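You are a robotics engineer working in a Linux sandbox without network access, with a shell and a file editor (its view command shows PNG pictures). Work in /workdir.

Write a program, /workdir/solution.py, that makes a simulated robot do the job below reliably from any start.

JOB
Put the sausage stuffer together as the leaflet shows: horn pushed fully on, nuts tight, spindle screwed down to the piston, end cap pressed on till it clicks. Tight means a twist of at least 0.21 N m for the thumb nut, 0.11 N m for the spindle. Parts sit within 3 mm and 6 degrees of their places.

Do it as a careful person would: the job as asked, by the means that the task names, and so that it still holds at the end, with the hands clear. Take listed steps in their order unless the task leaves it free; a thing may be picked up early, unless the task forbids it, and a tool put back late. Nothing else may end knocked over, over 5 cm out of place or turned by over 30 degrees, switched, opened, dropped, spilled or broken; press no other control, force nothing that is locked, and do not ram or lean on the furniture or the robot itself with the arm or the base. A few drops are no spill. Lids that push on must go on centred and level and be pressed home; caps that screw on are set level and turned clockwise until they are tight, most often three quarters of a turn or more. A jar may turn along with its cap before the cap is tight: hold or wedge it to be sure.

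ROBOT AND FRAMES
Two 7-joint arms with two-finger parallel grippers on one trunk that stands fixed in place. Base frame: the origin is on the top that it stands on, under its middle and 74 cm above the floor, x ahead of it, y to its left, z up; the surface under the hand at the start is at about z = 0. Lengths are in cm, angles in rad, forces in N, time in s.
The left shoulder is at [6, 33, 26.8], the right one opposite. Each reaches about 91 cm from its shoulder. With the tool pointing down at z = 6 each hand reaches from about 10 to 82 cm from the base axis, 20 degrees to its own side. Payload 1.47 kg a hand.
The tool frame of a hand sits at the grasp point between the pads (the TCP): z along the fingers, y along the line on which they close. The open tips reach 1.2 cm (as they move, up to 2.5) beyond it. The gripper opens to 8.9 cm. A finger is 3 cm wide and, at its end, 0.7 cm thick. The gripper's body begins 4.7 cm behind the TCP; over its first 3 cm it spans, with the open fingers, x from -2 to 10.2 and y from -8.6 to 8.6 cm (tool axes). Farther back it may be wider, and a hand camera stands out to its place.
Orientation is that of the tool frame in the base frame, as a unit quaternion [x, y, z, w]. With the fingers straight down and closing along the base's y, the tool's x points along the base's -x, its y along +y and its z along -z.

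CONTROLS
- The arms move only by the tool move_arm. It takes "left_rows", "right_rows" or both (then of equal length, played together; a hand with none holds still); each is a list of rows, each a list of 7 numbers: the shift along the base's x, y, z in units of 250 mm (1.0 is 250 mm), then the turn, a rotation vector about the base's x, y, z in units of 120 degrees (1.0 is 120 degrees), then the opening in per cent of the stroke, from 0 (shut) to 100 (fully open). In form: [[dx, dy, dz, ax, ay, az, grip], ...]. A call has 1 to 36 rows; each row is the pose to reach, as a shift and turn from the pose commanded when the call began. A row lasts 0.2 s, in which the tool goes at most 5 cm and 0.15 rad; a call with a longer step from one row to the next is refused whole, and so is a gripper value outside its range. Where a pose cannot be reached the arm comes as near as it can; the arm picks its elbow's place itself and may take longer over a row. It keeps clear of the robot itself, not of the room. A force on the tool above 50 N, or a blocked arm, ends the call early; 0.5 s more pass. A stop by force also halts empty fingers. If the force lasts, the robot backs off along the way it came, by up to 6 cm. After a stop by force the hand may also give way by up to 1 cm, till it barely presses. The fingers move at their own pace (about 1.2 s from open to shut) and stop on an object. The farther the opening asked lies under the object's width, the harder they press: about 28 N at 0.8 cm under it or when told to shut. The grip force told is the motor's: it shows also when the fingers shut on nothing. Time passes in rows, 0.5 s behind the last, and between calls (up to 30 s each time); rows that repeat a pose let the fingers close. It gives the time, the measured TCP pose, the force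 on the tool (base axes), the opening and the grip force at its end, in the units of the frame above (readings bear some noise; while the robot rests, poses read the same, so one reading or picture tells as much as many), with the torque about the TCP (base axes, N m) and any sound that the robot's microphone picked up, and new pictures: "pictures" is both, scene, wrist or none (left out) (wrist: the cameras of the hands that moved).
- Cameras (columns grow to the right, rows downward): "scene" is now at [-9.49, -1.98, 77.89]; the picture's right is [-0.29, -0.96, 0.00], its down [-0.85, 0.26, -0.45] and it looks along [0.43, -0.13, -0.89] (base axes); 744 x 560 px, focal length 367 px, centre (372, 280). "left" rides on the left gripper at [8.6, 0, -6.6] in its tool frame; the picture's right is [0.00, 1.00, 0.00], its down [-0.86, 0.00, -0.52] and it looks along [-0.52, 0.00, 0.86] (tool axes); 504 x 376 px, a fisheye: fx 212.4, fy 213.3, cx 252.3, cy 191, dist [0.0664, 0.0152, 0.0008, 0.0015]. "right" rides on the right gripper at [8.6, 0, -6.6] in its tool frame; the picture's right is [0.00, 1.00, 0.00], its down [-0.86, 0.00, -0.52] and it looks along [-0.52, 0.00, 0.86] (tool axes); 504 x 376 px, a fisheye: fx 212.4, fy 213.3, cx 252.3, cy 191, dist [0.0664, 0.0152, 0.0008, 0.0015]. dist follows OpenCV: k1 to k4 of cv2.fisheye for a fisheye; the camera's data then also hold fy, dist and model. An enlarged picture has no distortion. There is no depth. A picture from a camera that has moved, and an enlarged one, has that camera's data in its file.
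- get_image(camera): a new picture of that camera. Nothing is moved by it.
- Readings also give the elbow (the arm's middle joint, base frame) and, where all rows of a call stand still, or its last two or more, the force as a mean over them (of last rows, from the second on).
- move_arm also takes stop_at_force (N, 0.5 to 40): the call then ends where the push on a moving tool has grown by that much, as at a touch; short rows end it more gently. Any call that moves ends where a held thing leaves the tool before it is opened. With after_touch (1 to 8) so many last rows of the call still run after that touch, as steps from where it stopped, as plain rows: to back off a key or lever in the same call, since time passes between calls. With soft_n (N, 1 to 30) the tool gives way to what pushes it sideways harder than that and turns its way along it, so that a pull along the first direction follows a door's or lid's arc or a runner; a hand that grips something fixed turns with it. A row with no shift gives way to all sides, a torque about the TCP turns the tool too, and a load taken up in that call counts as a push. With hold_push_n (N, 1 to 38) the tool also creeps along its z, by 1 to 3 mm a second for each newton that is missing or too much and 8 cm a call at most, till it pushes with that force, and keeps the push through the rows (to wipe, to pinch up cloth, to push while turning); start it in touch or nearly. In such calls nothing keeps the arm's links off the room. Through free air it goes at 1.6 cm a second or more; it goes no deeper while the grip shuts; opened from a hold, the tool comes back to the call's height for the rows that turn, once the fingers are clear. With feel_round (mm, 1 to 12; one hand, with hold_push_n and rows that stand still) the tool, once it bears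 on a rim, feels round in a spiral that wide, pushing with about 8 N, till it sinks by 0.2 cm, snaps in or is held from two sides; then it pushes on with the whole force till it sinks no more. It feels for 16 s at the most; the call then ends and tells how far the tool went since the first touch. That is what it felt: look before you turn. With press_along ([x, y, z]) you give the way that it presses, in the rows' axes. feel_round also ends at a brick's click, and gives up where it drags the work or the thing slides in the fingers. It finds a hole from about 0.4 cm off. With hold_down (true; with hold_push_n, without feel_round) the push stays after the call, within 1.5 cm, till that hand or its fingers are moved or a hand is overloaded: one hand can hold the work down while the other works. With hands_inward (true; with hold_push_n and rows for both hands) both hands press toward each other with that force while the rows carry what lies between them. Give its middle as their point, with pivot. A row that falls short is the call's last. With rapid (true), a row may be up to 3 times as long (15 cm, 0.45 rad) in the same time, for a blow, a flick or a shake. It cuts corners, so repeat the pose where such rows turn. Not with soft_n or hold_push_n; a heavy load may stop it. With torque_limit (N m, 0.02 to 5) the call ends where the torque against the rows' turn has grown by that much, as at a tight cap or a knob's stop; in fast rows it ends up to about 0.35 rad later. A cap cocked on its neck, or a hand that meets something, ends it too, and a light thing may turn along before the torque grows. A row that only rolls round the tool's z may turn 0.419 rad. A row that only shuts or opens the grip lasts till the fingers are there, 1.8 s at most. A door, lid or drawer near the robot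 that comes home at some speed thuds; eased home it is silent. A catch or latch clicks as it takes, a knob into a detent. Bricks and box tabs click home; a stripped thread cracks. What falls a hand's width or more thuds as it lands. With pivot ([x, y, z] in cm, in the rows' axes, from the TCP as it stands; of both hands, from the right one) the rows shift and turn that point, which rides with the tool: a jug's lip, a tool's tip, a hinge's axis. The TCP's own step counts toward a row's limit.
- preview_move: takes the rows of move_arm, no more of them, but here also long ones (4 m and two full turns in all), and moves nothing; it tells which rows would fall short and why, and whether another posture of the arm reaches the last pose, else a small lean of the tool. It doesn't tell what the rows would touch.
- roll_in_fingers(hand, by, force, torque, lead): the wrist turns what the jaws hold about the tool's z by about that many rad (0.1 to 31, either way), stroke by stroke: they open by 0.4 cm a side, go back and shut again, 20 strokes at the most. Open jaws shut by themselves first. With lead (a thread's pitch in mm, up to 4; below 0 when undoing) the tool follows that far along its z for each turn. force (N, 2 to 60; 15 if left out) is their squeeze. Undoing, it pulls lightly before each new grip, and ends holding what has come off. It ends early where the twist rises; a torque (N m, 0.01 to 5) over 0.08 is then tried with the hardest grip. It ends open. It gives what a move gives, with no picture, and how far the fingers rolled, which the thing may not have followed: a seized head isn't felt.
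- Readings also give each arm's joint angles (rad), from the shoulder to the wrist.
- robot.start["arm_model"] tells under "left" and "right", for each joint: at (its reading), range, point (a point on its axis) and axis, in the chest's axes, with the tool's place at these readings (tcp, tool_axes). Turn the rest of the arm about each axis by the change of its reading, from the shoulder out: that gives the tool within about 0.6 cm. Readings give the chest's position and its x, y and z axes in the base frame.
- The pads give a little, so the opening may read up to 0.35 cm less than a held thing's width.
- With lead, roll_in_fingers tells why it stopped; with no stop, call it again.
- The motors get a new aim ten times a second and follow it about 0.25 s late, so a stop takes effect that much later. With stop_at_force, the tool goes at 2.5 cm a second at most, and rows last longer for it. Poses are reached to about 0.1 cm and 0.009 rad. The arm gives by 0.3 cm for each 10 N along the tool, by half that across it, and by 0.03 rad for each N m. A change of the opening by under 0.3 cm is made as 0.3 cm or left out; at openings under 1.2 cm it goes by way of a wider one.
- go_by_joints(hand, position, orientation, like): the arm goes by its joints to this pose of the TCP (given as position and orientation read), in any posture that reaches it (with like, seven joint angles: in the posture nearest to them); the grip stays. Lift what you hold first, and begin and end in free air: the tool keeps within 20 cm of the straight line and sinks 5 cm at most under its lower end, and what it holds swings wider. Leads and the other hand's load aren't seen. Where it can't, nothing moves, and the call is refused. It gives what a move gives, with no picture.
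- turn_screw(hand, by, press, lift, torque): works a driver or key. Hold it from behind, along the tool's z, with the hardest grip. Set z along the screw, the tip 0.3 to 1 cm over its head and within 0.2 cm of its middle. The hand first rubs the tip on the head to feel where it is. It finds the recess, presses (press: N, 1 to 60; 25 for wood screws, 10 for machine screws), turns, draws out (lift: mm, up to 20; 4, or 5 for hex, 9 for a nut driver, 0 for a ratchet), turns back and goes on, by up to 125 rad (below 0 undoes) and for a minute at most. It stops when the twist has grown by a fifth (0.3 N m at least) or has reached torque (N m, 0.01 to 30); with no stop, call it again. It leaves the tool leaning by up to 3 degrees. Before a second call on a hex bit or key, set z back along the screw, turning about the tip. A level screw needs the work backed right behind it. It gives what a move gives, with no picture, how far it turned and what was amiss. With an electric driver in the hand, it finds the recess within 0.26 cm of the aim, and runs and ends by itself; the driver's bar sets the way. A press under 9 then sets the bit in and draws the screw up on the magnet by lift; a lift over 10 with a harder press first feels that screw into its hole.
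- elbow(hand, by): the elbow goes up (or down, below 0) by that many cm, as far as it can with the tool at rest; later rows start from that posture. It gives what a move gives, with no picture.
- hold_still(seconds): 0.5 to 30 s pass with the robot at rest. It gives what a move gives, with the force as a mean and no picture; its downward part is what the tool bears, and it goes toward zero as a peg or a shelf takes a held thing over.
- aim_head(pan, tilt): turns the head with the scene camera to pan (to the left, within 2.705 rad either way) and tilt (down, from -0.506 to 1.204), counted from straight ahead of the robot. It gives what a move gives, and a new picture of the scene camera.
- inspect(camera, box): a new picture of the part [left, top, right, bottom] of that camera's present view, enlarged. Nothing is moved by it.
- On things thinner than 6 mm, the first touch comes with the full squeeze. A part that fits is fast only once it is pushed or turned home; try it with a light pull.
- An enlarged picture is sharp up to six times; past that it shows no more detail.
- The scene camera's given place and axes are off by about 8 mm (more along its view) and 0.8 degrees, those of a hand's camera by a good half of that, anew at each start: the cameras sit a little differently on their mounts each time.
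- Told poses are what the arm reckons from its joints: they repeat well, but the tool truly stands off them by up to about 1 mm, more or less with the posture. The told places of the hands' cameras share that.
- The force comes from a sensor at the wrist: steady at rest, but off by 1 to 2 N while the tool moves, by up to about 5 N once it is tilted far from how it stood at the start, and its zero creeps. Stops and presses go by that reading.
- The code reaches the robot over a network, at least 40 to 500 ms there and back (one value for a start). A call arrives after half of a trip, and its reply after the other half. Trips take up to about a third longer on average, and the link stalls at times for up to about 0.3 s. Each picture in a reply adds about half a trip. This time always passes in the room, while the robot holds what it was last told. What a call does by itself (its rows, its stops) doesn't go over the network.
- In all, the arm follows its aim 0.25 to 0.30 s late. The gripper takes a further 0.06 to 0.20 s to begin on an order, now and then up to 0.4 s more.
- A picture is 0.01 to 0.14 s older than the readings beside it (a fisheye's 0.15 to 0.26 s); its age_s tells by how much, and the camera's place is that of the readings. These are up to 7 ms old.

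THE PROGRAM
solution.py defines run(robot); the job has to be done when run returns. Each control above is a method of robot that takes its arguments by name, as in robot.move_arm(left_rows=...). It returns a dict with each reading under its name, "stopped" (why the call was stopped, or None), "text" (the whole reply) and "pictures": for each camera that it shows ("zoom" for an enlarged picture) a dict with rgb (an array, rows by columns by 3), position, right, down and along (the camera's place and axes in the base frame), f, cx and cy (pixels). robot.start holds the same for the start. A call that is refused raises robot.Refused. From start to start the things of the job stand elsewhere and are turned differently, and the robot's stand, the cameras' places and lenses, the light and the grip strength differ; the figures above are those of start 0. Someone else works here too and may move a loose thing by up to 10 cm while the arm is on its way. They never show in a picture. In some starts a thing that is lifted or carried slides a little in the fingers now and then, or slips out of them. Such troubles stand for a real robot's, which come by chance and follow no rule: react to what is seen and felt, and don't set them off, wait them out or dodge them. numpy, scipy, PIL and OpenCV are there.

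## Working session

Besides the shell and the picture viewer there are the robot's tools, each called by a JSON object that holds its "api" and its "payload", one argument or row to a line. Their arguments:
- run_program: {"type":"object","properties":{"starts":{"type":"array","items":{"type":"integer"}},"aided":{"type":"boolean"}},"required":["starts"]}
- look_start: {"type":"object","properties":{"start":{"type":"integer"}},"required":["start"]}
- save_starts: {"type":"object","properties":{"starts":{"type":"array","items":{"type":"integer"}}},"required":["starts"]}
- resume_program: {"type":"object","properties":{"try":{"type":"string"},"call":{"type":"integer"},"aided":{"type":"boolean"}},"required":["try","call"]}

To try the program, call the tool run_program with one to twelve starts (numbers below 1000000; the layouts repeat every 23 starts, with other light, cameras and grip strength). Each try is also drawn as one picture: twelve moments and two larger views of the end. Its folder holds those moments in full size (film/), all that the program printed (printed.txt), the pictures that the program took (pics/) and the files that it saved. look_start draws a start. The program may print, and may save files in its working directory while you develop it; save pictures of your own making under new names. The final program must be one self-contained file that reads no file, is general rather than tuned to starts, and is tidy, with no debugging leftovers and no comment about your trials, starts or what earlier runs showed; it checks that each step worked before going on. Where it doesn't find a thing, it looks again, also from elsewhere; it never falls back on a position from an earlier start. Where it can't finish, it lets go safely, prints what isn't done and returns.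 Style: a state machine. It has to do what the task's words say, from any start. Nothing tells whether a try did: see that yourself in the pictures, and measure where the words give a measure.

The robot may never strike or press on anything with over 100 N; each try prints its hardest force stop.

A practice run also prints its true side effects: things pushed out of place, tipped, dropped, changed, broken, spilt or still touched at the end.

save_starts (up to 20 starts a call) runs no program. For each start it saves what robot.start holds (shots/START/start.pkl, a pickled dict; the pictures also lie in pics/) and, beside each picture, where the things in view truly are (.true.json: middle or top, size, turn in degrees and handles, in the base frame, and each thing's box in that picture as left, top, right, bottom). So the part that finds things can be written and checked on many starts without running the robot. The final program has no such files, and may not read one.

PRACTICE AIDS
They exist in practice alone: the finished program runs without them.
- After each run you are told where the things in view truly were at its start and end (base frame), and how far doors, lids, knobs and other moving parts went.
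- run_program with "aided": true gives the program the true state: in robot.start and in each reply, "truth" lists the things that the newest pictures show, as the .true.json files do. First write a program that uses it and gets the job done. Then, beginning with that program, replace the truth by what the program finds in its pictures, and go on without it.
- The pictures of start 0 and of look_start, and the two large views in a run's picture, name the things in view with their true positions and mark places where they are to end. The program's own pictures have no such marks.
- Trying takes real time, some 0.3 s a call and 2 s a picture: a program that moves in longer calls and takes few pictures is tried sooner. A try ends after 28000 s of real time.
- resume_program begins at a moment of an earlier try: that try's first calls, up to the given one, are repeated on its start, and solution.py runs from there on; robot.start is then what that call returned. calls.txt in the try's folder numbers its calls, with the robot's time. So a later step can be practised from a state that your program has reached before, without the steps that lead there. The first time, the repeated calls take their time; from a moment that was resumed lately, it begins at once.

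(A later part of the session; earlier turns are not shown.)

```bash
cd /workdir && cat src/g_job.py
```

```text
# ----------------------------------------------------------------------- job

SEEN = 0.4          # least share of an outline that a picture has to bear out
SEATED = 0.2        # how far short of its seat a part may be felt to stop
SHOWS_SEATED = 0.3  # and how far short it may show; heights are hard to see from above
TRIES = 16
LOOKS = 22
SHOVE = 6


class Job:
    """The state machine. Each state is a method that returns the next state, or raises Trouble."""

    def __init__(self, robot):
        self.cell = Cell(robot)
        self.scene = Scene(self.cell)
        self.todo = list(STEPS)
        self.calibrated = []
        self.arm = None
        self.grip = STEPS[0].grip
        self.grasp = None       # the tool's pose in the part's frame
        self.direct = False     # whether that grasp can put the part on
        self.held = None        # the part's pose in the tool frame while the hand has it
        self.source = None      # where it was taken from
        self.seat = None        # where the part is to end
        self.engaged = False    # whether the part is on its partner
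        self.bracing = False    # whether the other hand is on the barrel
        self.failed = []        # hands and postures in which taking the part went wrong
        self.fumbles = 0        # troubles since the hand took the part
        self.troubles = self.relays = 0

    def run(self, state=None):
        state = state or self.survey
        while state:
            try:
                state = state()
            except (Trouble, ValueError) as trouble:        # the latter where a fit or a plan breaks down
                print(f"{self.step.name if self.todo else 'the end'}: {trouble}")
                self.troubles += 1
                state = self.recover if self.troubles < TRIES else self.give_up

    @property
    def step(self):
        return self.todo[0]

    @property
    def back(self):
        return self.seat.R @ self.step.back

    def obstacles(self, *skip):
        return self.scene.solids(*skip) + self.cell.counter

    # ---- looking with a hand's camera

    def screens(self, *skip):
        screens = self.scene.solids(*skip) + self.arm.screens() + (self.arm.other.screens() if self.bracing else [])
        if self.held and self.step.name not in skip:
            screens += placed(self.arm.tool @ self.held, self.step.shape.solids)
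        return screens

    def see(self, shape, poses, skip, spread, radius, axes=LEVEL):
        """Looks for a shape near these poses; gives where it is and how well the picture bears that out."""
        screens, eye = self.screens(*skip), self.arm.camera.p
        points = poses[0] @ shape.outline(poses[0].inverse() @ eye)[0]
        points = points[~hidden(points, eye, screens + placed(poses[0], shape.solids))]
        if len(points) < 6:
            return poses[0], 0.0
        margins = np.r_[0.5 * np.eye(3), (radius + 0.3) * axes]
        picture = self.arm.look((points[:, None] + np.r_[margins, -margins]).reshape(-1, 3))
        results = []
        for pose in poses:
            rough = search(picture, shape, [pose], radius, screens, axes)[0]
            found, support = fit(shape, rough, [picture], spread, screens)
            shown = len(visible_outline(picture, shape, found, screens)[0])
            results.append((found, support * min(1.0, 1.3 * shown / len(points))))
        return max(results, key=lambda result: result[1])

    def see_near(self, pose, radius, askew=False):
        """Looks for the part near a pose; `askew`: it may also rest or lean on something."""
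        step = self.step
        middle, turning = Pose(pose @ step.shape.bounds().mean(0)), bool(step.shape.period) or pose.tilt > 0.2
        if askew:
            tilts = (0, 0), (0.3, 0), (0, 0.3), (-0.3, 0), (0, -0.3)
            nudges = [vec(0, 0, z, *tilt, 0) for z in (0, 0.7, 1.4) for tilt in tilts]
            give = 0.5, 0.15, 0.15
        else:
            nudges = [vec(0, 0, 0, 0, 0, 0.03 * radius * k) for k in (0, -1, 1, -2, 2, -3, 3)[:7 if turning else 1]]
            give = vec(0.05, 0.05, 0.05) * (step.name in self.scene.tumbled)
        own = middle.inverse() @ pose
        found, support = self.see(Group([(step.shape, own)]), [middle.nudged(nudge) for nudge in nudges], [step.name],
                                  (0.5, 0.5, *give, 0.1 * turning), radius)
        return found @ own, support

    def cap_is_reversed(self, pose):
        """Whether the cap's hole shows at the wrong end, or fails to show at the right one."""
        facing = pose.R[:, 2] @ unit(self.arm.camera.p - pose.p)
        end = CAP.turned_over(pose) if facing > 0 else pose
        picture = self.arm.look(end @ dots(1.5, 0))
        middle, rim = (np.median(sample(picture.smooth, picture.project(end @ dots(radius, 0, 16))))
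                       for radius in (0.15, 0.75))
        return facing > 0 if middle < 0.55 * rim else facing < -0.7

    def see_lying(self, radius):
        """Measures where the part lies; it is lost if it doesn't show within `radius` of where it was."""
        step, scene = self.step, self.scene
        before, tumbled = scene.poses[step.name], step.name in scene.tumbled
        pose, support = self.see_near(before, radius)
        if tumbled and step.shape is NUT:
            twin = self.see_near(NUT.turned_over(before), radius)     # from above, only an upright one is unmistakable
            pose, support = twin if twin[1] > support + 0.05 - 0.2 * before.R[2, 2] else (pose, support)
        if tumbled and support < SEEN + 0.2:
            askew = self.see_near(pose if support > SEEN else before, radius, askew=True)
            pose, support = askew if askew[1] > max(support + 0.15, SEEN + 0.2) else (pose, support)
        if support < SEEN + 0.1:
            scene.forget(step.name)
            raise Trouble("it isn't where it was")
        if tumbled and step.shape is CAP and self.cap_is_reversed(pose):
            pose = CAP.turned_over(pose)
        scene.move(step.name, pose)
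        if pose.R[:, 2] @ before.R[:, 2] < 0:
            raise Trouble("it lies the other way round")

    def see_load(self):
        """Finds how the part sits in the fingers, where it may have slid or swung; tells whether it shows."""
        arm, step, before = self.arm, self.step, self.held
        self.check_grip()
        pads = Pose((0, 0, finger_reach(self.grip.width) - 0.4))
        shape = Group([(step.shape, pads.inverse() @ before)])
        found, support = self.see(shape, [arm.tool @ pads], [step.name], (0.2, 0.1, 0.02, step.wobble, 0.03, 0.03),
                                  0.15, arm.tool.R.T[2:])
        rolls = {0, *np.round((-step.wobble, step.wobble), 1)}
        slight = [vec(roll, swing, 0) for swing in (0, -0.1, 0.1, -0.2, 0.2, -0.3, 0.3) for roll in rolls]
        slight += [twist * before.R[:, 2] for twist in (-0.08, 0.08, -0.16, 0.16, -0.24, 0.24) if step.shape is BARREL]
        wide = [vec(0, 0, 0)] + [vec(0, side * swing, 0) for swing in np.arange(0.4, 1.25, 0.1) for side in (-1, 1)]
        for turns, slide, enough in ((slight, 1.5, SEEN + 0.2), (wide, 2.6, SEEN)):
            if support < enough:
                slid = self.see(shape, [arm.tool @ pads @ Pose(R=turn(by)) for by in turns], [step.name],
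                                (0.3, 0.1, 0.3, step.wobble, 0.1, 0.05), slide, arm.tool.R.T[::2])
                found, support = slid if slid[1] > support + 0.15 else (found, support)
        if support >= SEEN:
            self.hold(arm.tool.inverse() @ found @ pads.inverse() @ before)
        if np.linalg.norm(turn_of(self.held.R @ before.R.T)) > 0.25:
            raise Trouble("it has swung in the fingers")
        return support >= SEEN

    def check_load(self):
        if not self.see_load():
            raise Trouble("it doesn't show in the fingers")

    def partners(self):
        """The partners' edges round the place where the part goes on, and that place."""
        step = self.step
        mouth = self.seat.shifted(step.entry * self.back)
        radius = 14 if step.standoff > 10 else np.abs(step.shape.bounds()).max(0)[:2].min() + 6
        members = [(SHAPES[name], mouth.inverse() @ self.scene.poses[name]) for name in step.partners]
        return Group(members, radius), mouth

    def see_seat(self, radius=0.5):
        """Measures the partners anew; tells whether they show."""
        shape, mouth = self.partners()
        found, support = self.see(shape, [mouth], self.step.partners, (0.3, 0.3, 0.02, 0, 0, 0.02), radius)
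        shows = support > SEEN - 0.1
        if shows:
            change = found @ mouth.inverse()
            self.seat = change @ self.seat
            for name in self.step.partners:
                self.scene.poses[name] = change @ self.scene.poses[name]
        return shows

    def see_on_seat(self, short, radius):
        """How far short of its seat the part shows, looked for within `radius` of `short`; None if it doesn't show."""
        step = self.step
        twist, rocking = step.play / 5 + step.hangs.tilt / 4, step.hangs.tilt / 3
        spread = np.r_[np.maximum(0.5 * np.abs(step.back), 0.05 + step.play), rocking, rocking, twist]

        def look():
            poses = [self.seat.shifted(short * self.back) @ Pose.flat(0, 0, 0, yaw) @ step.hangs
                     for yaw in {0, 0.7 * twist, -0.7 * twist}]
            return self.see(step.shape, poses, [step.name], spread, radius, UP[None] if step.back[2] else LEVEL)

        found, support = look()
        if support < SEEN + 0.25:
            self.scene.poses[step.name] = self.seat.shifted(short * self.back)
            before = self.seat, dict(self.scene.poses)
            again = look() if self.see_seat(0.8) else (found, support)
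            if again[1] > support + 0.1:        # the base has been dragged a little
                found, support = again
            else:
                self.seat, self.scene.poses = before
        if support < SEEN:
            return None
        self.scene.poses[step.name] = found
        return (found.p - (self.seat @ step.hangs).p) @ self.back

    def viewpoint(self):
        """The tool's pose near the seat in which the held part hides the least of its partners."""
        step, (shape, mouth) = self.step, self.partners()

        def shown(tool):
            eye = (tool @ self.arm.eye).nudged(self.arm.mount).p
            screens = (self.scene.solids(step.name) + placed(tool, gripper_screens(step.grip.width))
                       + placed(tool @ self.held, step.shape.solids))
            return np.sum(~hidden(mouth @ shape.outline(mouth.inverse() @ eye)[0], eye, screens))

        return max((self.aim(short, step.aside) for short in np.linspace(step.standoff, step.entry + 1, 6)), key=shown)

    # ---- the hand and its load

    def hold(self, held):
        step = self.step
        self.held, self.scene.held = held, step.name
        low, high = step.shape.bounds()[[0, -1]]
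        lattice = np.array(list(product(*np.linspace(low, high, 3).T)))
        self.arm.load = np.c_[held @ lattice, np.full(len(lattice), 0.3)]
        self.arm.upright = held.R[:, 2] * (step.shape is BARREL and self.source.tilt < 1)
        self.scene.poses[step.name] = self.arm.tool @ held

    def holds(self):
        return abs(self.arm.opening - self.grip.width) < 0.45 and self.arm.squeeze > 5

    def check_grip(self):
        if not self.holds():
            raise Trouble(f"the fingers don't hold it (they are {self.arm.opening:.1f} cm apart)")

    def let_go(self):
        self.held = self.scene.held = None
        self.arm.load, self.arm.upright = np.zeros((0, 4)), np.zeros(3)
        self.arm.set_grip(self.grip.loose)

    def unbrace(self):
        if self.bracing:
            helper = self.arm.other
            helper.move(helper.tool.shifted(1.5 * UP))
            helper.move(helper.tool @ Pose((0, 0, -7)), rest=1)
            self.bracing = False

    def aim(self, short, aside=0.0):
        """The tool's pose that has the held part this far short of its seat."""
        return self.seat.shifted(short * self.back) @ Pose((0, aside, 0)) @ self.held.inverse()

    def short(self):
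        return ((self.arm.tool @ self.held).p - self.seat.p) @ self.back

    # ---- planning

    def rate_taking(self, arm, grip, tools):
        """For each tool pose the cost of taking the part there, and its postures."""
        obstacles = self.obstacles(self.step.name)
        cost, postures = arm.rate([[tool.shifted(CRUISE * UP), tool.shifted(1.2 * UP)] for tool in tools],
                                  grip.gape, obstacles)
        balls = np.r_[gripper_balls(grip.gape), gripper_balls(grip.width)]
        gaps = Solids(obstacles + [TABLE_TOP]).distance(np.array([tool @ balls[:, :3] for tool in tools])) - balls[:, 3]
        return np.where(gaps.min(1) > 0.05, cost + grip.penalty, np.inf), postures

    def rate_putting(self, arm, grasps):
        """For each grasp the cost of the best way round to put the part on, its postures and that seat."""
        step = self.step
        seats = [self.scene.poses[step.partners[0]] @ Pose(step.seat) @ alike for alike in step.alike]
        back = seats[0].R @ step.back
        lift = max(CRUISE - seats[0].p[2] - step.standoff * back[2] - step.shape.bounds()[0, 2], 0)
        stages = (step.aside, step.standoff * back + lift * UP), (step.aside, step.standoff * back), (0, 1.2 * UP)
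        cost, postures = arm.rate([[(seat @ Pose((0, aside, 0)) @ grasp).shifted(shift) for aside, shift in stages]
                                   for grasp in grasps for seat in seats],
                                  step.grip.loose, self.obstacles(step.name), spin=step.pitch > 0)
        best = cost.reshape(len(grasps), -1).argmin(1)
        rows = np.arange(len(grasps)) * len(seats) + best
        return cost[rows], postures[rows], [seats[i] for i in best]

    def rate_bracing(self, arm, postures):
        """The other hand's cheapest way to hold the barrel while `arm` is in these postures."""
        step = self.step
        tools = [self.scene.poses["barrel"] @ brace for brace in BRACES]
        cost, holds = arm.other.rate([[tool @ Pose((0, 0, -back)) for back in (8, 4, 0)] for tool in tools],
                                     0, self.obstacles("barrel", step.name),
                                     beside=arm.swept(postures, step.grip.loose))
        return cost.min(), holds[cost.argmin()], tools[cost.argmin()]

    def rate_mounting(self, arm, grasps):
        """For each grasp the cost of putting the part on, the other hand's help included, and its postures."""
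        cost, postures, _ = self.rate_putting(arm, grasps)
        if self.step.braced:
            for i in np.flatnonzero(np.isfinite(cost)):
                cost[i] += max(self.rate_bracing(arm, postures[i])[0] - 2, 0)
        return cost, postures

    def rate_lying(self, poses):
        """For each of these poses on the table, the cost of taking the part from there to its seat."""
< truncated lines 290-434 >
...isn't where it was")
            base, turns = Pose.flat(*base.p, found.yaw), (0,)
            places.append(found.p)
            pictures.append(arm.look(found @ BASE.outline(50 * UP)[0]))
        shifts = np.concatenate([np.c_[LEVEL.T, -picture.told.R] for picture in pictures])
        rough = np.linalg.lstsq(shifts, np.concatenate(places), rcond=None)[0]
        base, mount = Pose.flat(*rough[:2], 0, base.yaw), np.r_[rough[2:], 0, 0, 0]

        def unpack(x):
            return base.nudged(x[:6]), [picture.told.nudged(mount + x[6:]) for picture in pictures]

        x, support = adjust(BASE, pictures, unpack, (1, 1, 0, 0.003, 0.003, 0.05, 0.7, 0.7, 0.7, 0.007, 0.007, 0.007),
                            (12, 8, 5, 3, 2.5, 2.5), self.scene.solids("base"))
        if support < SEEN + 0.15:
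            raise Trouble(f"the {arm.name} camera's views of the base don't agree")
        arm.mount, self.troubles = mount + x[6:], 0
        base = unpack(x)[0]
        self.scene.anchor(Pose.flat(*base.p[:2], 0, base.yaw))
        self.calibrated.append(arm.name)
        return self.calibrate if len(self.calibrated) < 2 else self.survey

    def approach(self):
        """Chooses hand and grasp, goes over the part and measures where it lies."""
        step = self.step
        choice = direct = self.choose(direct=True)
        relay = step.relay + 100 * self.relays
        if direct[0] > relay + 3:
            other = self.choose(direct=False)
            choice = other if other[0] + relay < direct[0] else direct
        if (not np.isfinite(choice[0]) or len(self.failed) > 3) and step.name not in self.scene.rides_on:
            return self.shove
        if not np.isfinite(choice[0]):
            raise Trouble("neither hand can take it")
        self.direct = choice is direct
        _, self.arm, self.grip, self.grasp, postures = choice
        self.failed.append((self.arm.name, postures[0]))
        self.arm.set_grip(self.grip.gape)
        self.travel(postures)
        self.cell.rest()
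        self.see_lying(2.0)
        if not np.isfinite(self.rate_taking(self.arm, self.grip, [self.scene.poses[step.name] @ self.grasp])[0][0]):
            raise Trouble("it lies too badly for this grasp")
        return self.take

    def shove(self):
        """Pushes a part that lies too badly to be taken a little way toward free room, with the closed fingers."""
        step, scene = self.step, self.scene
        self.failed = []
        self.arm, ways, postures = self.choose_shove()
        self.arm.set_grip(0)
        self.travel(postures)
        if not self.arm.move(ways[1], 1.0, stop_at_force=4)["stopped"]:
            self.arm.move(ways[2], 0.5, stop_at_force=7)
            scene.move(step.name, scene.poses[step.name].shifted(self.arm.tool.p - ways[1].p))
            self.arm.move(self.arm.tool.shifted(unit(ways[1].p - ways[2].p)))
        self.arm.rise()
        scene.tumbled.add(step.name)
        scene.forget(step.name)
        raise Trouble("it had to be pushed clear")

    def take(self):
        arm, step = self.arm, self.step
        arm.move(self.scene.poses[step.name] @ self.grasp @ Pose((0, 0, -3.5)), rest=2, stop_at_force=8)
        self.see_lying(0.5)
        self.source = self.scene.poses[step.name]
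        self.grip_at(self.source @ self.grasp)
        self.failed.pop()
        self.fumbles = 0
        self.scene.lift(step.name)
        arm.move(arm.tool.shifted(CRUISE * UP), 2.0)
        self.check_grip()
        return self.carry

    def grip_at(self, tool):
        arm, step = self.arm, self.step
        reply = arm.move(tool, 1.0, rest=1, stop_at_force=8)
        if np.linalg.norm(arm.tool.p - tool.p) > 0.3:
            raise Trouble(f"the hand doesn't get down to it: {reply['stopped']}")
        arm.set_grip(self.grip.shut)
        self.check_grip()
        held = arm.tool.inverse() @ self.scene.poses[step.name]
        self.hold(held.shifted(-(held @ self.grasp.p) * vec(0, 1, 0)))

    def set_down(self):
        """Lays the part on a free spot, from where it can be taken in a better way."""
        if self.relays > 5:
            raise Trouble("no grasp brings it to its seat")
        self.lay_down()
        self.relays += 1
        return self.approach

    def lay_down(self):
        arm, step = self.arm, self.step
        lies = step.shape.resting(turn(step.lies))
        places = self.scene.free_places(step.name, lies)
        tool = self.laying(self.grip, self.held.inverse())[0] @ self.held.inverse()
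        cost, postures = arm.rate([[(place @ tool).shifted(up * UP) for up in (CRUISE, 1.2)] for place in places],
                                  self.grip.loose, self.obstacles(step.name))
        if not np.isfinite(cost.min()):
            raise Trouble("there is no free spot for it")
        cost += self.rate_lying([place @ lies for place in places]) + 0.02 * np.arange(len(places))
        place = places[cost.argmin()]
        self.travel(postures[cost.argmin()], step.name)
        self.cell.rest()
        self.see_load()
        tool = place @ self.laying(self.grip, self.held.inverse())[0] @ self.held.inverse()
        arm.move(tool.shifted(2 * UP), stop_at_force=8)
        arm.move(tool.shifted(-0.5 * UP), 0.2, stop_at_force=3)
        self.let_go()
        self.scene.poses[step.name] = place @ lies
        arm.rise()

    def carry(self):
        arm, step = self.arm, self.step
        if not self.direct or self.fumbles > 2:
            return self.set_down
        cost, postures, seats = self.rate_putting(arm, [self.held.inverse()])
        if not np.isfinite(cost[0] + (self.rate_bracing(arm, postures[0])[0] if step.braced else 0)):
            return self.set_down
        self.seat = seats[0]
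        self.travel(postures[0], step.name)
        return self.brace if step.braced else self.align

    def brace(self):
        """The other hand holds the barrel down: its closed fingers push from the rim toward the middle of the foot."""
        helper = self.arm.other
        _, postures, tool = self.rate_bracing(self.arm, self.rate_putting(self.arm, [self.held.inverse()])[1][0])
        helper.set_grip(0)
        helper.go(postures[0], self.obstacles(self.step.name))
        self.bracing = True
        helper.move(tool.shifted(0.6 * UP), 1.0, rest=1, stop_at_force=8)
        to_foot = unit(self.scene.poses["barrel"].p - tool @ vec(0, 0, finger_reach(0)))
        if helper.drive(to_foot, 22, 1.6, stay=True) < 22:
            raise Trouble("the other hand doesn't bear on the barrel's rim")
        return self.align

    def align(self):
        """Looks at the part and at its seat from close by, and brings the part just short of its partner."""
        arm, step = self.arm, self.step
        arm.move(self.aim(step.standoff, step.aside), 2.0)
        arm.move(self.viewpoint(), 2.0, rest=2)
        self.check_load()
        if not self.see_seat():
            self.scene.forget("base")
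            raise Trouble(f"the {step.partners[0]} isn't where it was")
        arm.move(self.aim(step.entry + 1.0), 2.0, stop_at_force=8)
        self.engaged, self.cell.heard = True, ""
        arm.settle_at(self.aim(step.entry + 0.4))
        self.check_grip()
        return self.insert

    def insert(self):
        """Slides or pushes the part on, to its seat or to the start of its thread."""
        arm, step = self.arm, self.step
        if not step.braced:
            depth = self.short() - step.travel + 0.3 + 0.03 * step.push
            arm.move(arm.tool.shifted(-depth * self.back), 0.25, rest=1, stop_at_force=step.push, soft_n=1.5)
            self.check_grip()
        if self.short() > step.travel + SEATED / 2:
            arm.drive(-self.back, step.push, self.short() - step.travel + 0.8)
        if self.short() > step.entry - 0.3 and not step.braced:
            arm.move(arm.tool, rest=5, hold_push_n=8, press_along=(-self.back).tolist(), feel_round=3)
        self.cell.rest()
        self.check_load()
        if self.short() > step.travel + SEATED + (0 if step.braced else SEATED + step.play):
            raise Trouble(f"it sticks {self.short() - step.travel:.1f} cm short")
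        return self.screw if step.pitch else self.click if step.click else self.release

    def screw(self):
        arm, step = self.arm, self.step
        aside = arm.tool @ (self.held @ step.grip.tips * vec(1, 0, 1)) - self.seat.p if self.held else np.zeros(3)
        short = (self.scene.poses[step.name].p - self.seat.p) @ self.back
        self.let_go()
        for _ in range(9):
            height = short + step.grip.tips[2] + finger_reach(step.grip.width)
            arm.settle_at(tool_down(self.seat.p + (*aside[:2], height), tool_yaw(arm.tool)))
            before = arm.tool.p[2]
            reply = self.cell.call("roll_in_fingers", hand=arm.name, lead=10 * step.pitch, torque=step.torque,
                                   by=min(31.0, 2 * PI * (max(short, 0) + 0.15) / step.pitch))
            arm.grip = arm.opening
            self.cell.rest()
            short = self.see_on_seat(short + arm.tool.p[2] - before, 1.0)
            if short is None:
                raise Trouble("it doesn't show on its thread")
            if "torque" in (reply["stopped"] or ""):
                if short < SHOWS_SEATED:
                    return self.release
                self.cell.call("roll_in_fingers", hand=arm.name, lead=-10 * step.pitch, by=-PI)
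                arm.grip = arm.opening
                raise Trouble(f"it binds on its thread, {short:.1f} cm short")
        raise Trouble(f"it doesn't come tight, {short:.1f} cm short")

    def click(self):
        """Presses the cap home with the closed fingers; it would slide between them."""
        arm, step = self.arm, self.step
        over = tool_down(self.seat @ ((step.entry + CAP_TOP + finger_reach(0)) * UP), tool_yaw(arm.tool))
        self.let_go()
        arm.move(over.shifted(UP))
        arm.set_grip(0)
        arm.settle_at(over.shifted(0.3 * UP))
        arm.move(over.shifted(-step.entry * UP), 0.2, stop_at_force=3)
        arm.drive(-UP, step.click, step.entry)
        arm.move(over.shifted(UP))
        if "snap" not in self.cell.heard and "click" not in self.cell.heard:
            raise Trouble("it doesn't click")
        return self.release

    def release(self):
        """Lets go, draws back and checks that the part sits where it should."""
        step = self.step
        self.let_go()
        self.arm.rise()
        short = self.see_on_seat(0.0, 1.2)
        if short is None or short > SHOWS_SEATED + step.play:
            raise Trouble("it doesn't sit on its seat")
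        self.unbrace()
        self.scene.mount(step.name, self.seat @ step.hangs)
        if step.name == "spindle":
            self.turn_spindle_frame()
        self.todo.pop(0)
        self.troubles, self.relays, self.engaged, self.failed, self.seat = 0, 0, False, [], None
        return self.seek if self.todo else self.finish

    def turn_spindle_frame(self):
        """Lays the spindle's x through the corner of its hexagon that points most nearly along the base's x."""
        place, yaw = self.scene.poses["spindle"].p, self.scene.poses["base"].yaw
        poses = [Pose.flat(*place, yaw + k * PI / 30) for k in (0, -1, 1, -2, 2, -3, 3, -4, 4, 5)]
        found, support = self.see(HEX, poses, ["spindle"], (0.05, 0.05, 0, 0, 0, 0.1), 0.12)
        self.scene.poses["spindle"] = Pose.flat(*place, found.yaw if support > SEEN else yaw)

    def recover(self):
        """Draws back from whatever went wrong, and goes on from where the part now is."""
        if self.arm is None:
            return self.survey
        if self.held and self.holds():
            self.fumbles += 1
            self.withdraw()
            return self.seek
        if self.held and not self.engaged:
            self.scene.tumbled.add(self.step.name)
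            if np.linalg.norm((self.arm.tool @ self.held).p[:2] - self.source.p[:2]) < 2:
                self.scene.poses[self.step.name] = self.source
            else:
                self.hold(self.held)
                self.scene.forget(self.step.name)
        self.let_go()
        self.arm.rise()
        if self.engaged:
            return self.regrip
        self.unbrace()
        return self.survey if len(self.calibrated) < 2 else self.seek

    def withdraw(self):
        """Takes the held part off its partner, the way it went on, and up."""
        arm, step = self.arm, self.step
        if self.engaged and step.braced:
            arm.drive(self.back, step.push, step.entry + 0.5 - self.short())
            self.cell.rest()
            self.see_load()
            if self.short() < step.entry:
                self.let_go()
                raise Trouble("it doesn't come off again")
        if self.engaged:
            arm.move(arm.tool.shifted((step.entry + 3 - self.short()) * self.back), 0.3, soft_n=1.5)
        self.engaged = False
        self.unbrace()
        arm.rise()

    def regrip(self):
        """Takes hold again of a part that was let go on its partner but isn't home."""
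        arm, step = self.arm, self.step
        short = self.see_on_seat(step.entry / 2, step.entry / 2 + 0.5)
        if short is None:
            self.engaged = False
            self.scene.tumbled.add(step.name)
            self.scene.forget(step.name)
            raise Trouble(f"it isn't on the {step.partners[0]}")
        if step.pitch and short < step.travel + SEATED:
            return self.screw
        tool = min((self.seat.shifted(short * self.back) @ alike @ self.grasp for alike in step.alike),
                   key=lambda tool: np.linalg.norm(turn_of(tool.R @ arm.tool.R.T)))
        self.seat = (tool @ self.grasp.inverse()).shifted(-short * self.back)
        self.scene.poses[step.name] = tool @ self.grasp.inverse()
        arm.move(tool.shifted(3 * UP))
        self.grip_at(tool)
        return self.insert

    def give_up(self):
        """Lays down what the hand holds, or leaves it on its partner, and draws the hands back."""
        for action in (self.unload, self.let_go, self.arm.rise, self.unbrace) if self.arm else ():
            try:
                action()
            except Trouble as trouble:
                print(trouble)
        return self.finish

    def unload(self):
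        if self.held and self.holds() and not self.engaged:
            try:
                self.withdraw()
                self.lay_down()
            except Trouble:
                height = lowest(self.arm.tool, self.arm.in_tool())
                self.arm.move(self.arm.tool.shifted(-height * UP), 1.0, stop_at_force=3)

    def finish(self):
        try:
            if self.arm:
                self.arm.park(self.obstacles())
        except Trouble as trouble:
            print(trouble)
        left = ", ".join(step.name for step in self.todo)
        print(f"Not done: {left}" if left else "The stuffer is put together.")
        return None


def run(robot):
    Job(robot).run()
```

```bash
cd /workdir && sed -n 285,440p src/g_job.py
```

```text
                cost[i] += max(self.rate_bracing(arm, postures[i])[0] - 2, 0)
        return cost, postures

    def rate_lying(self, poses):
        """For each of these poses on the table, the cost of taking the part from there to its seat."""
        grip, best = self.step.grip, np.full(len(poses), 40.0)
        grasps = grip.grasps(self.step.leans)
        for arm in self.cell.arms.values():
            cost = self.rate_mounting(arm, grasps)[0]
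            for i in np.argsort(cost)[:min(3, np.isfinite(cost).sum())]:
                best = np.minimum(best, cost[i] + self.rate_taking(arm, grip, [pose @ grasps[i] for pose in poses])[0])
        return best

    def laying(self, grip, grasp):
        """The part's pose in which this grasp lets it go on the table, and how far that is tipped from lying flat."""
        step, balls = self.step, gripper_balls(grip.loose)
        balls[:, 3] += 0.8 * (balls[:, 2] < -1)
        lies = min((Pose(R=turn(step.lies)) @ alike for alike in step.alike), key=lambda lies: tool_lean(lies @ grasp))
        axis = unit(np.cross(UP, (lies @ grasp).R[:, 2]))
        for tipped in np.arange(0, PI, 0.05):
            pose = step.shape.resting(turn(tipped * axis) @ lies.R)
            sunk = max(-lowest(pose @ grasp, balls), 0)
            if sunk < 0.7 and tool_lean(pose @ grasp) < 0.96:
                break
        return pose.shifted(sunk * UP), tipped

    def choose(self, direct):
        """The cheapest way to take the part: its cost, hand, grip, grasp and postures; `direct`: it also puts it on."""
        step, best = self.step, (np.inf,)
        spare = RESCUES.get(step.name, ()) if self.scene.poses[step.name].tilt > 1 else step.spare
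        for arm, grip in product(self.cell.arms.values(), (step.grip, *(() if direct else spare))):
            plain = grip.grasps(step.leans if direct else grip.leans)
            grasps = [alike @ grasp for grasp, alike in product(plain, step.alike)]
            cost, postures = self.rate_taking(arm, grip, [self.scene.poses[step.name] @ grasp for grasp in grasps])
            if not np.isfinite(cost.min()):
                continue
            if direct:
                more, then = (np.repeat(rated, len(step.alike), 0) for rated in self.rate_mounting(arm, plain))
                cost, postures = cost + more, np.concatenate([postures, then], 1)
            else:
                cost += np.repeat([20 * self.laying(grip, grasp)[1] for grasp in plain], len(step.alike))
            for name, posture in self.failed:
                cost += (name == arm.name) * (1 + 4 * (np.abs(postures[:, 0] - posture).max(1) < 0.4))
            if cost.min() < best[0]:
                best = cost.min(), arm, grip, grasps[cost.argmin()], postures[cost.argmin()]
        return best

    def choose_shove(self):
        """The cheapest way to push the part toward a free place: the hand, its tool poses and postures."""
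        step, pose = self.step, self.scene.poses[self.step.name]
        part, things = Solids(placed(pose, step.shape.solids)), self.obstacles(step.name)
        points, all_things = pose @ step.shape.outline(OBLIQUE)[0][::3], Solids(things + self.cell.room.items)
        balls, backs = gripper_balls(0), np.arange(0, 14, 0.5)
        middle = np.r_[points.mean(0)[:2], max(points[:, 2].min(), 0) + 0.4]
        goals = np.array([place.p for place in self.scene.free_places(step.name, Pose(R=pose.R))])
        ways, left = [], []
        for angle in ALL_ROUND:
            way = heading(angle)
            gaps = all_things.distance(points + 0.3 * UP + np.arange(SHOVE + 1)[:, None, None] * way)
            for yaw, lean in product(angle + ALL_ROUND[::6], (0, -0.4, 0.4)):
                tool = tool_down(middle + 1.5 * abs(np.sin(lean)) * UP, yaw, lean) @ Pose((0, 0, -finger_reach(0)))
                clear = (part.distance(tool @ balls[:, :3] - backs[:, None, None] * way) - balls[:, 3]).min(1) > 0.5
                tool = tool.shifted(-backs[clear.argmax()] * way)
                ways.append([tool.shifted(CRUISE * UP), tool, tool.shifted(SHOVE * way)])
                left.append(np.linalg.norm(middle + SHOVE * way - goals, axis=1).min() + 2 * abs(np.cos(yaw - angle))
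                            if gaps.min() > min(gaps[0].min(), 0.3) - 0.1 else np.inf)
        best = (np.inf,)
        for arm in self.cell.arms.values():
            cost, postures = arm.rate(ways, 0, things)
            cost += 2 * np.array(left)
            if cost.min() < best[0]:
                best = cost.min(), arm, ways[cost.argmin()], postures[cost.argmin()]
        if not np.isfinite(best[0]):
            self.scene.forget(step.name)
            raise Trouble("neither hand can get at it")
        return best[1:]

    def travel(self, postures, *skip):
        """Parks the other arm clear of these postures and goes to the first of them."""
        self.arm.other.park(self.obstacles(*skip), postures)
        self.arm.go(postures[0], self.obstacles(*skip))

    # ---- states

    def survey(self):
        """Looks over the whole table with the head."""
        scene = self.scene
        scene.looks += 1
        scene.clear_view()
        scene.survey(scene.overview())
        if len(self.calibrated) == 2:
            return self.seek
        if scene.lost.keys() & {"base", "leaflet"}:
            raise Trouble("the base and the leaflet don't both show")
        return self.calibrate

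    def seek(self):
        """Goes on looking, by turns with the hands and the head, as long as something is lost."""
        scene = self.scene
        if scene.lost and scene.looks < LOOKS:
            return self.survey if scene.looks % 8 == 1 or scene.doubt is None else self.hunt
        if scene.lost.keys() & {"base", scene.carrier(self.step.name)}:
            print("Not found: " + ", ".join(scene.lost))
            return self.give_up
        return self.carry if self.held else self.approach

    def hunt(self):
        """Takes a free hand's camera over the most doubtful patch of the table."""
        scene, target = self.scene, self.scene.most_doubtful()
        scene.looks += 1
        scene.doubt *= 1 - 0.6 * scene.nearness(target, 9)
        offsets = [vec(0, 0, 0)] + [out * heading(angle) for out in (7, 13) for angle in ALL_ROUND[::3]]
        tools = [tool_down(target + offset + height * UP, yaw) @ Pose((-4, 0, 0))
                 for offset in offsets for yaw in ALL_ROUND[::4] for height in (26, 34)]
        views = []
        for arm in self.cell.arms.values():
            if not len(arm.load):
                cost, postures = arm.rate([[tool] for tool in tools], STROKE, self.obstacles())
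                cost += [scene.rate_view(arm, tool, target) for tool in tools]
                views.append((cost.min(), arm, postures[cost.argmin()]))
        cost, arm, postures = min(views, key=lambda view: view[0])
        if np.isfinite(cost):
            arm.set_grip(STROKE)
            arm.other.park(self.obstacles(), postures)
            arm.go(postures[0], self.obstacles())
            self.cell.rest()
            scene.examine(arm.look(target + np.r_[dots(15, 0), dots(10, 10)]), arm.screens())
        return self.seek

    def calibrate(self):
        """Finds how a hand's camera sits on its mount, from four views of the base with only the wrist rolled."""
        arm = self.arm = next(arm for arm in self.cell.arms.values() if arm.name not in self.calibrated)
        base = self.scene.poses["base"]
        spots = [base @ vec(x, y, 22) for x, y in ((0, 4.5), (0, 0), (4, 4.5), (-4, 4.5), (0, 9), (0, -5))]
        tools = [tool_down(spot, yaw) for spot in spots for yaw in (0, PI)]
        cost, postures = arm.rate([[tool] for tool in tools], STROKE, self.obstacles(), spin=True)
        if not np.isfinite(cost.min()):
            raise Trouble(f"the {arm.name} hand can't get over the base")
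        postures = np.repeat(postures[np.argmin(cost + 0.3 * np.arange(len(cost)))], 4, 0)
        postures[:, 6] = np.linspace(2.3, -2.3, 4) * (1 if arm.q[6] > 0 else -1)
        self.travel(postures)
        pictures, places, turns = [], [], (0, -0.04, 0.04, -0.08, 0.08)
        for posture in postures:
            arm.go(posture, self.obstacles())
            self.cell.rest()
            found, support = self.see(BASE, [base @ Pose.flat(0, 0, 0, yaw) for yaw in turns], ["base"],
                                      (1, 1, 0.5, 0.01, 0.01, 0.05), 3.5)
            if support < SEEN:
                self.scene.forget("base")
                raise Trouble("the base isn't where it was")
            base, turns = Pose.flat(*base.p, found.yaw), (0,)
            places.append(found.p)
            pictures.append(arm.look(found @ BASE.outline(50 * UP)[0]))
        shifts = np.concatenate([np.c_[LEVEL.T, -picture.told.R] for picture in pictures])
        rough = np.linalg.lstsq(shifts, np.concatenate(places), rcond=None)[0]
        base, mount = Pose.flat(*rough[:2], 0, base.yaw), np.r_[rough[2:], 0, 0, 0]
```

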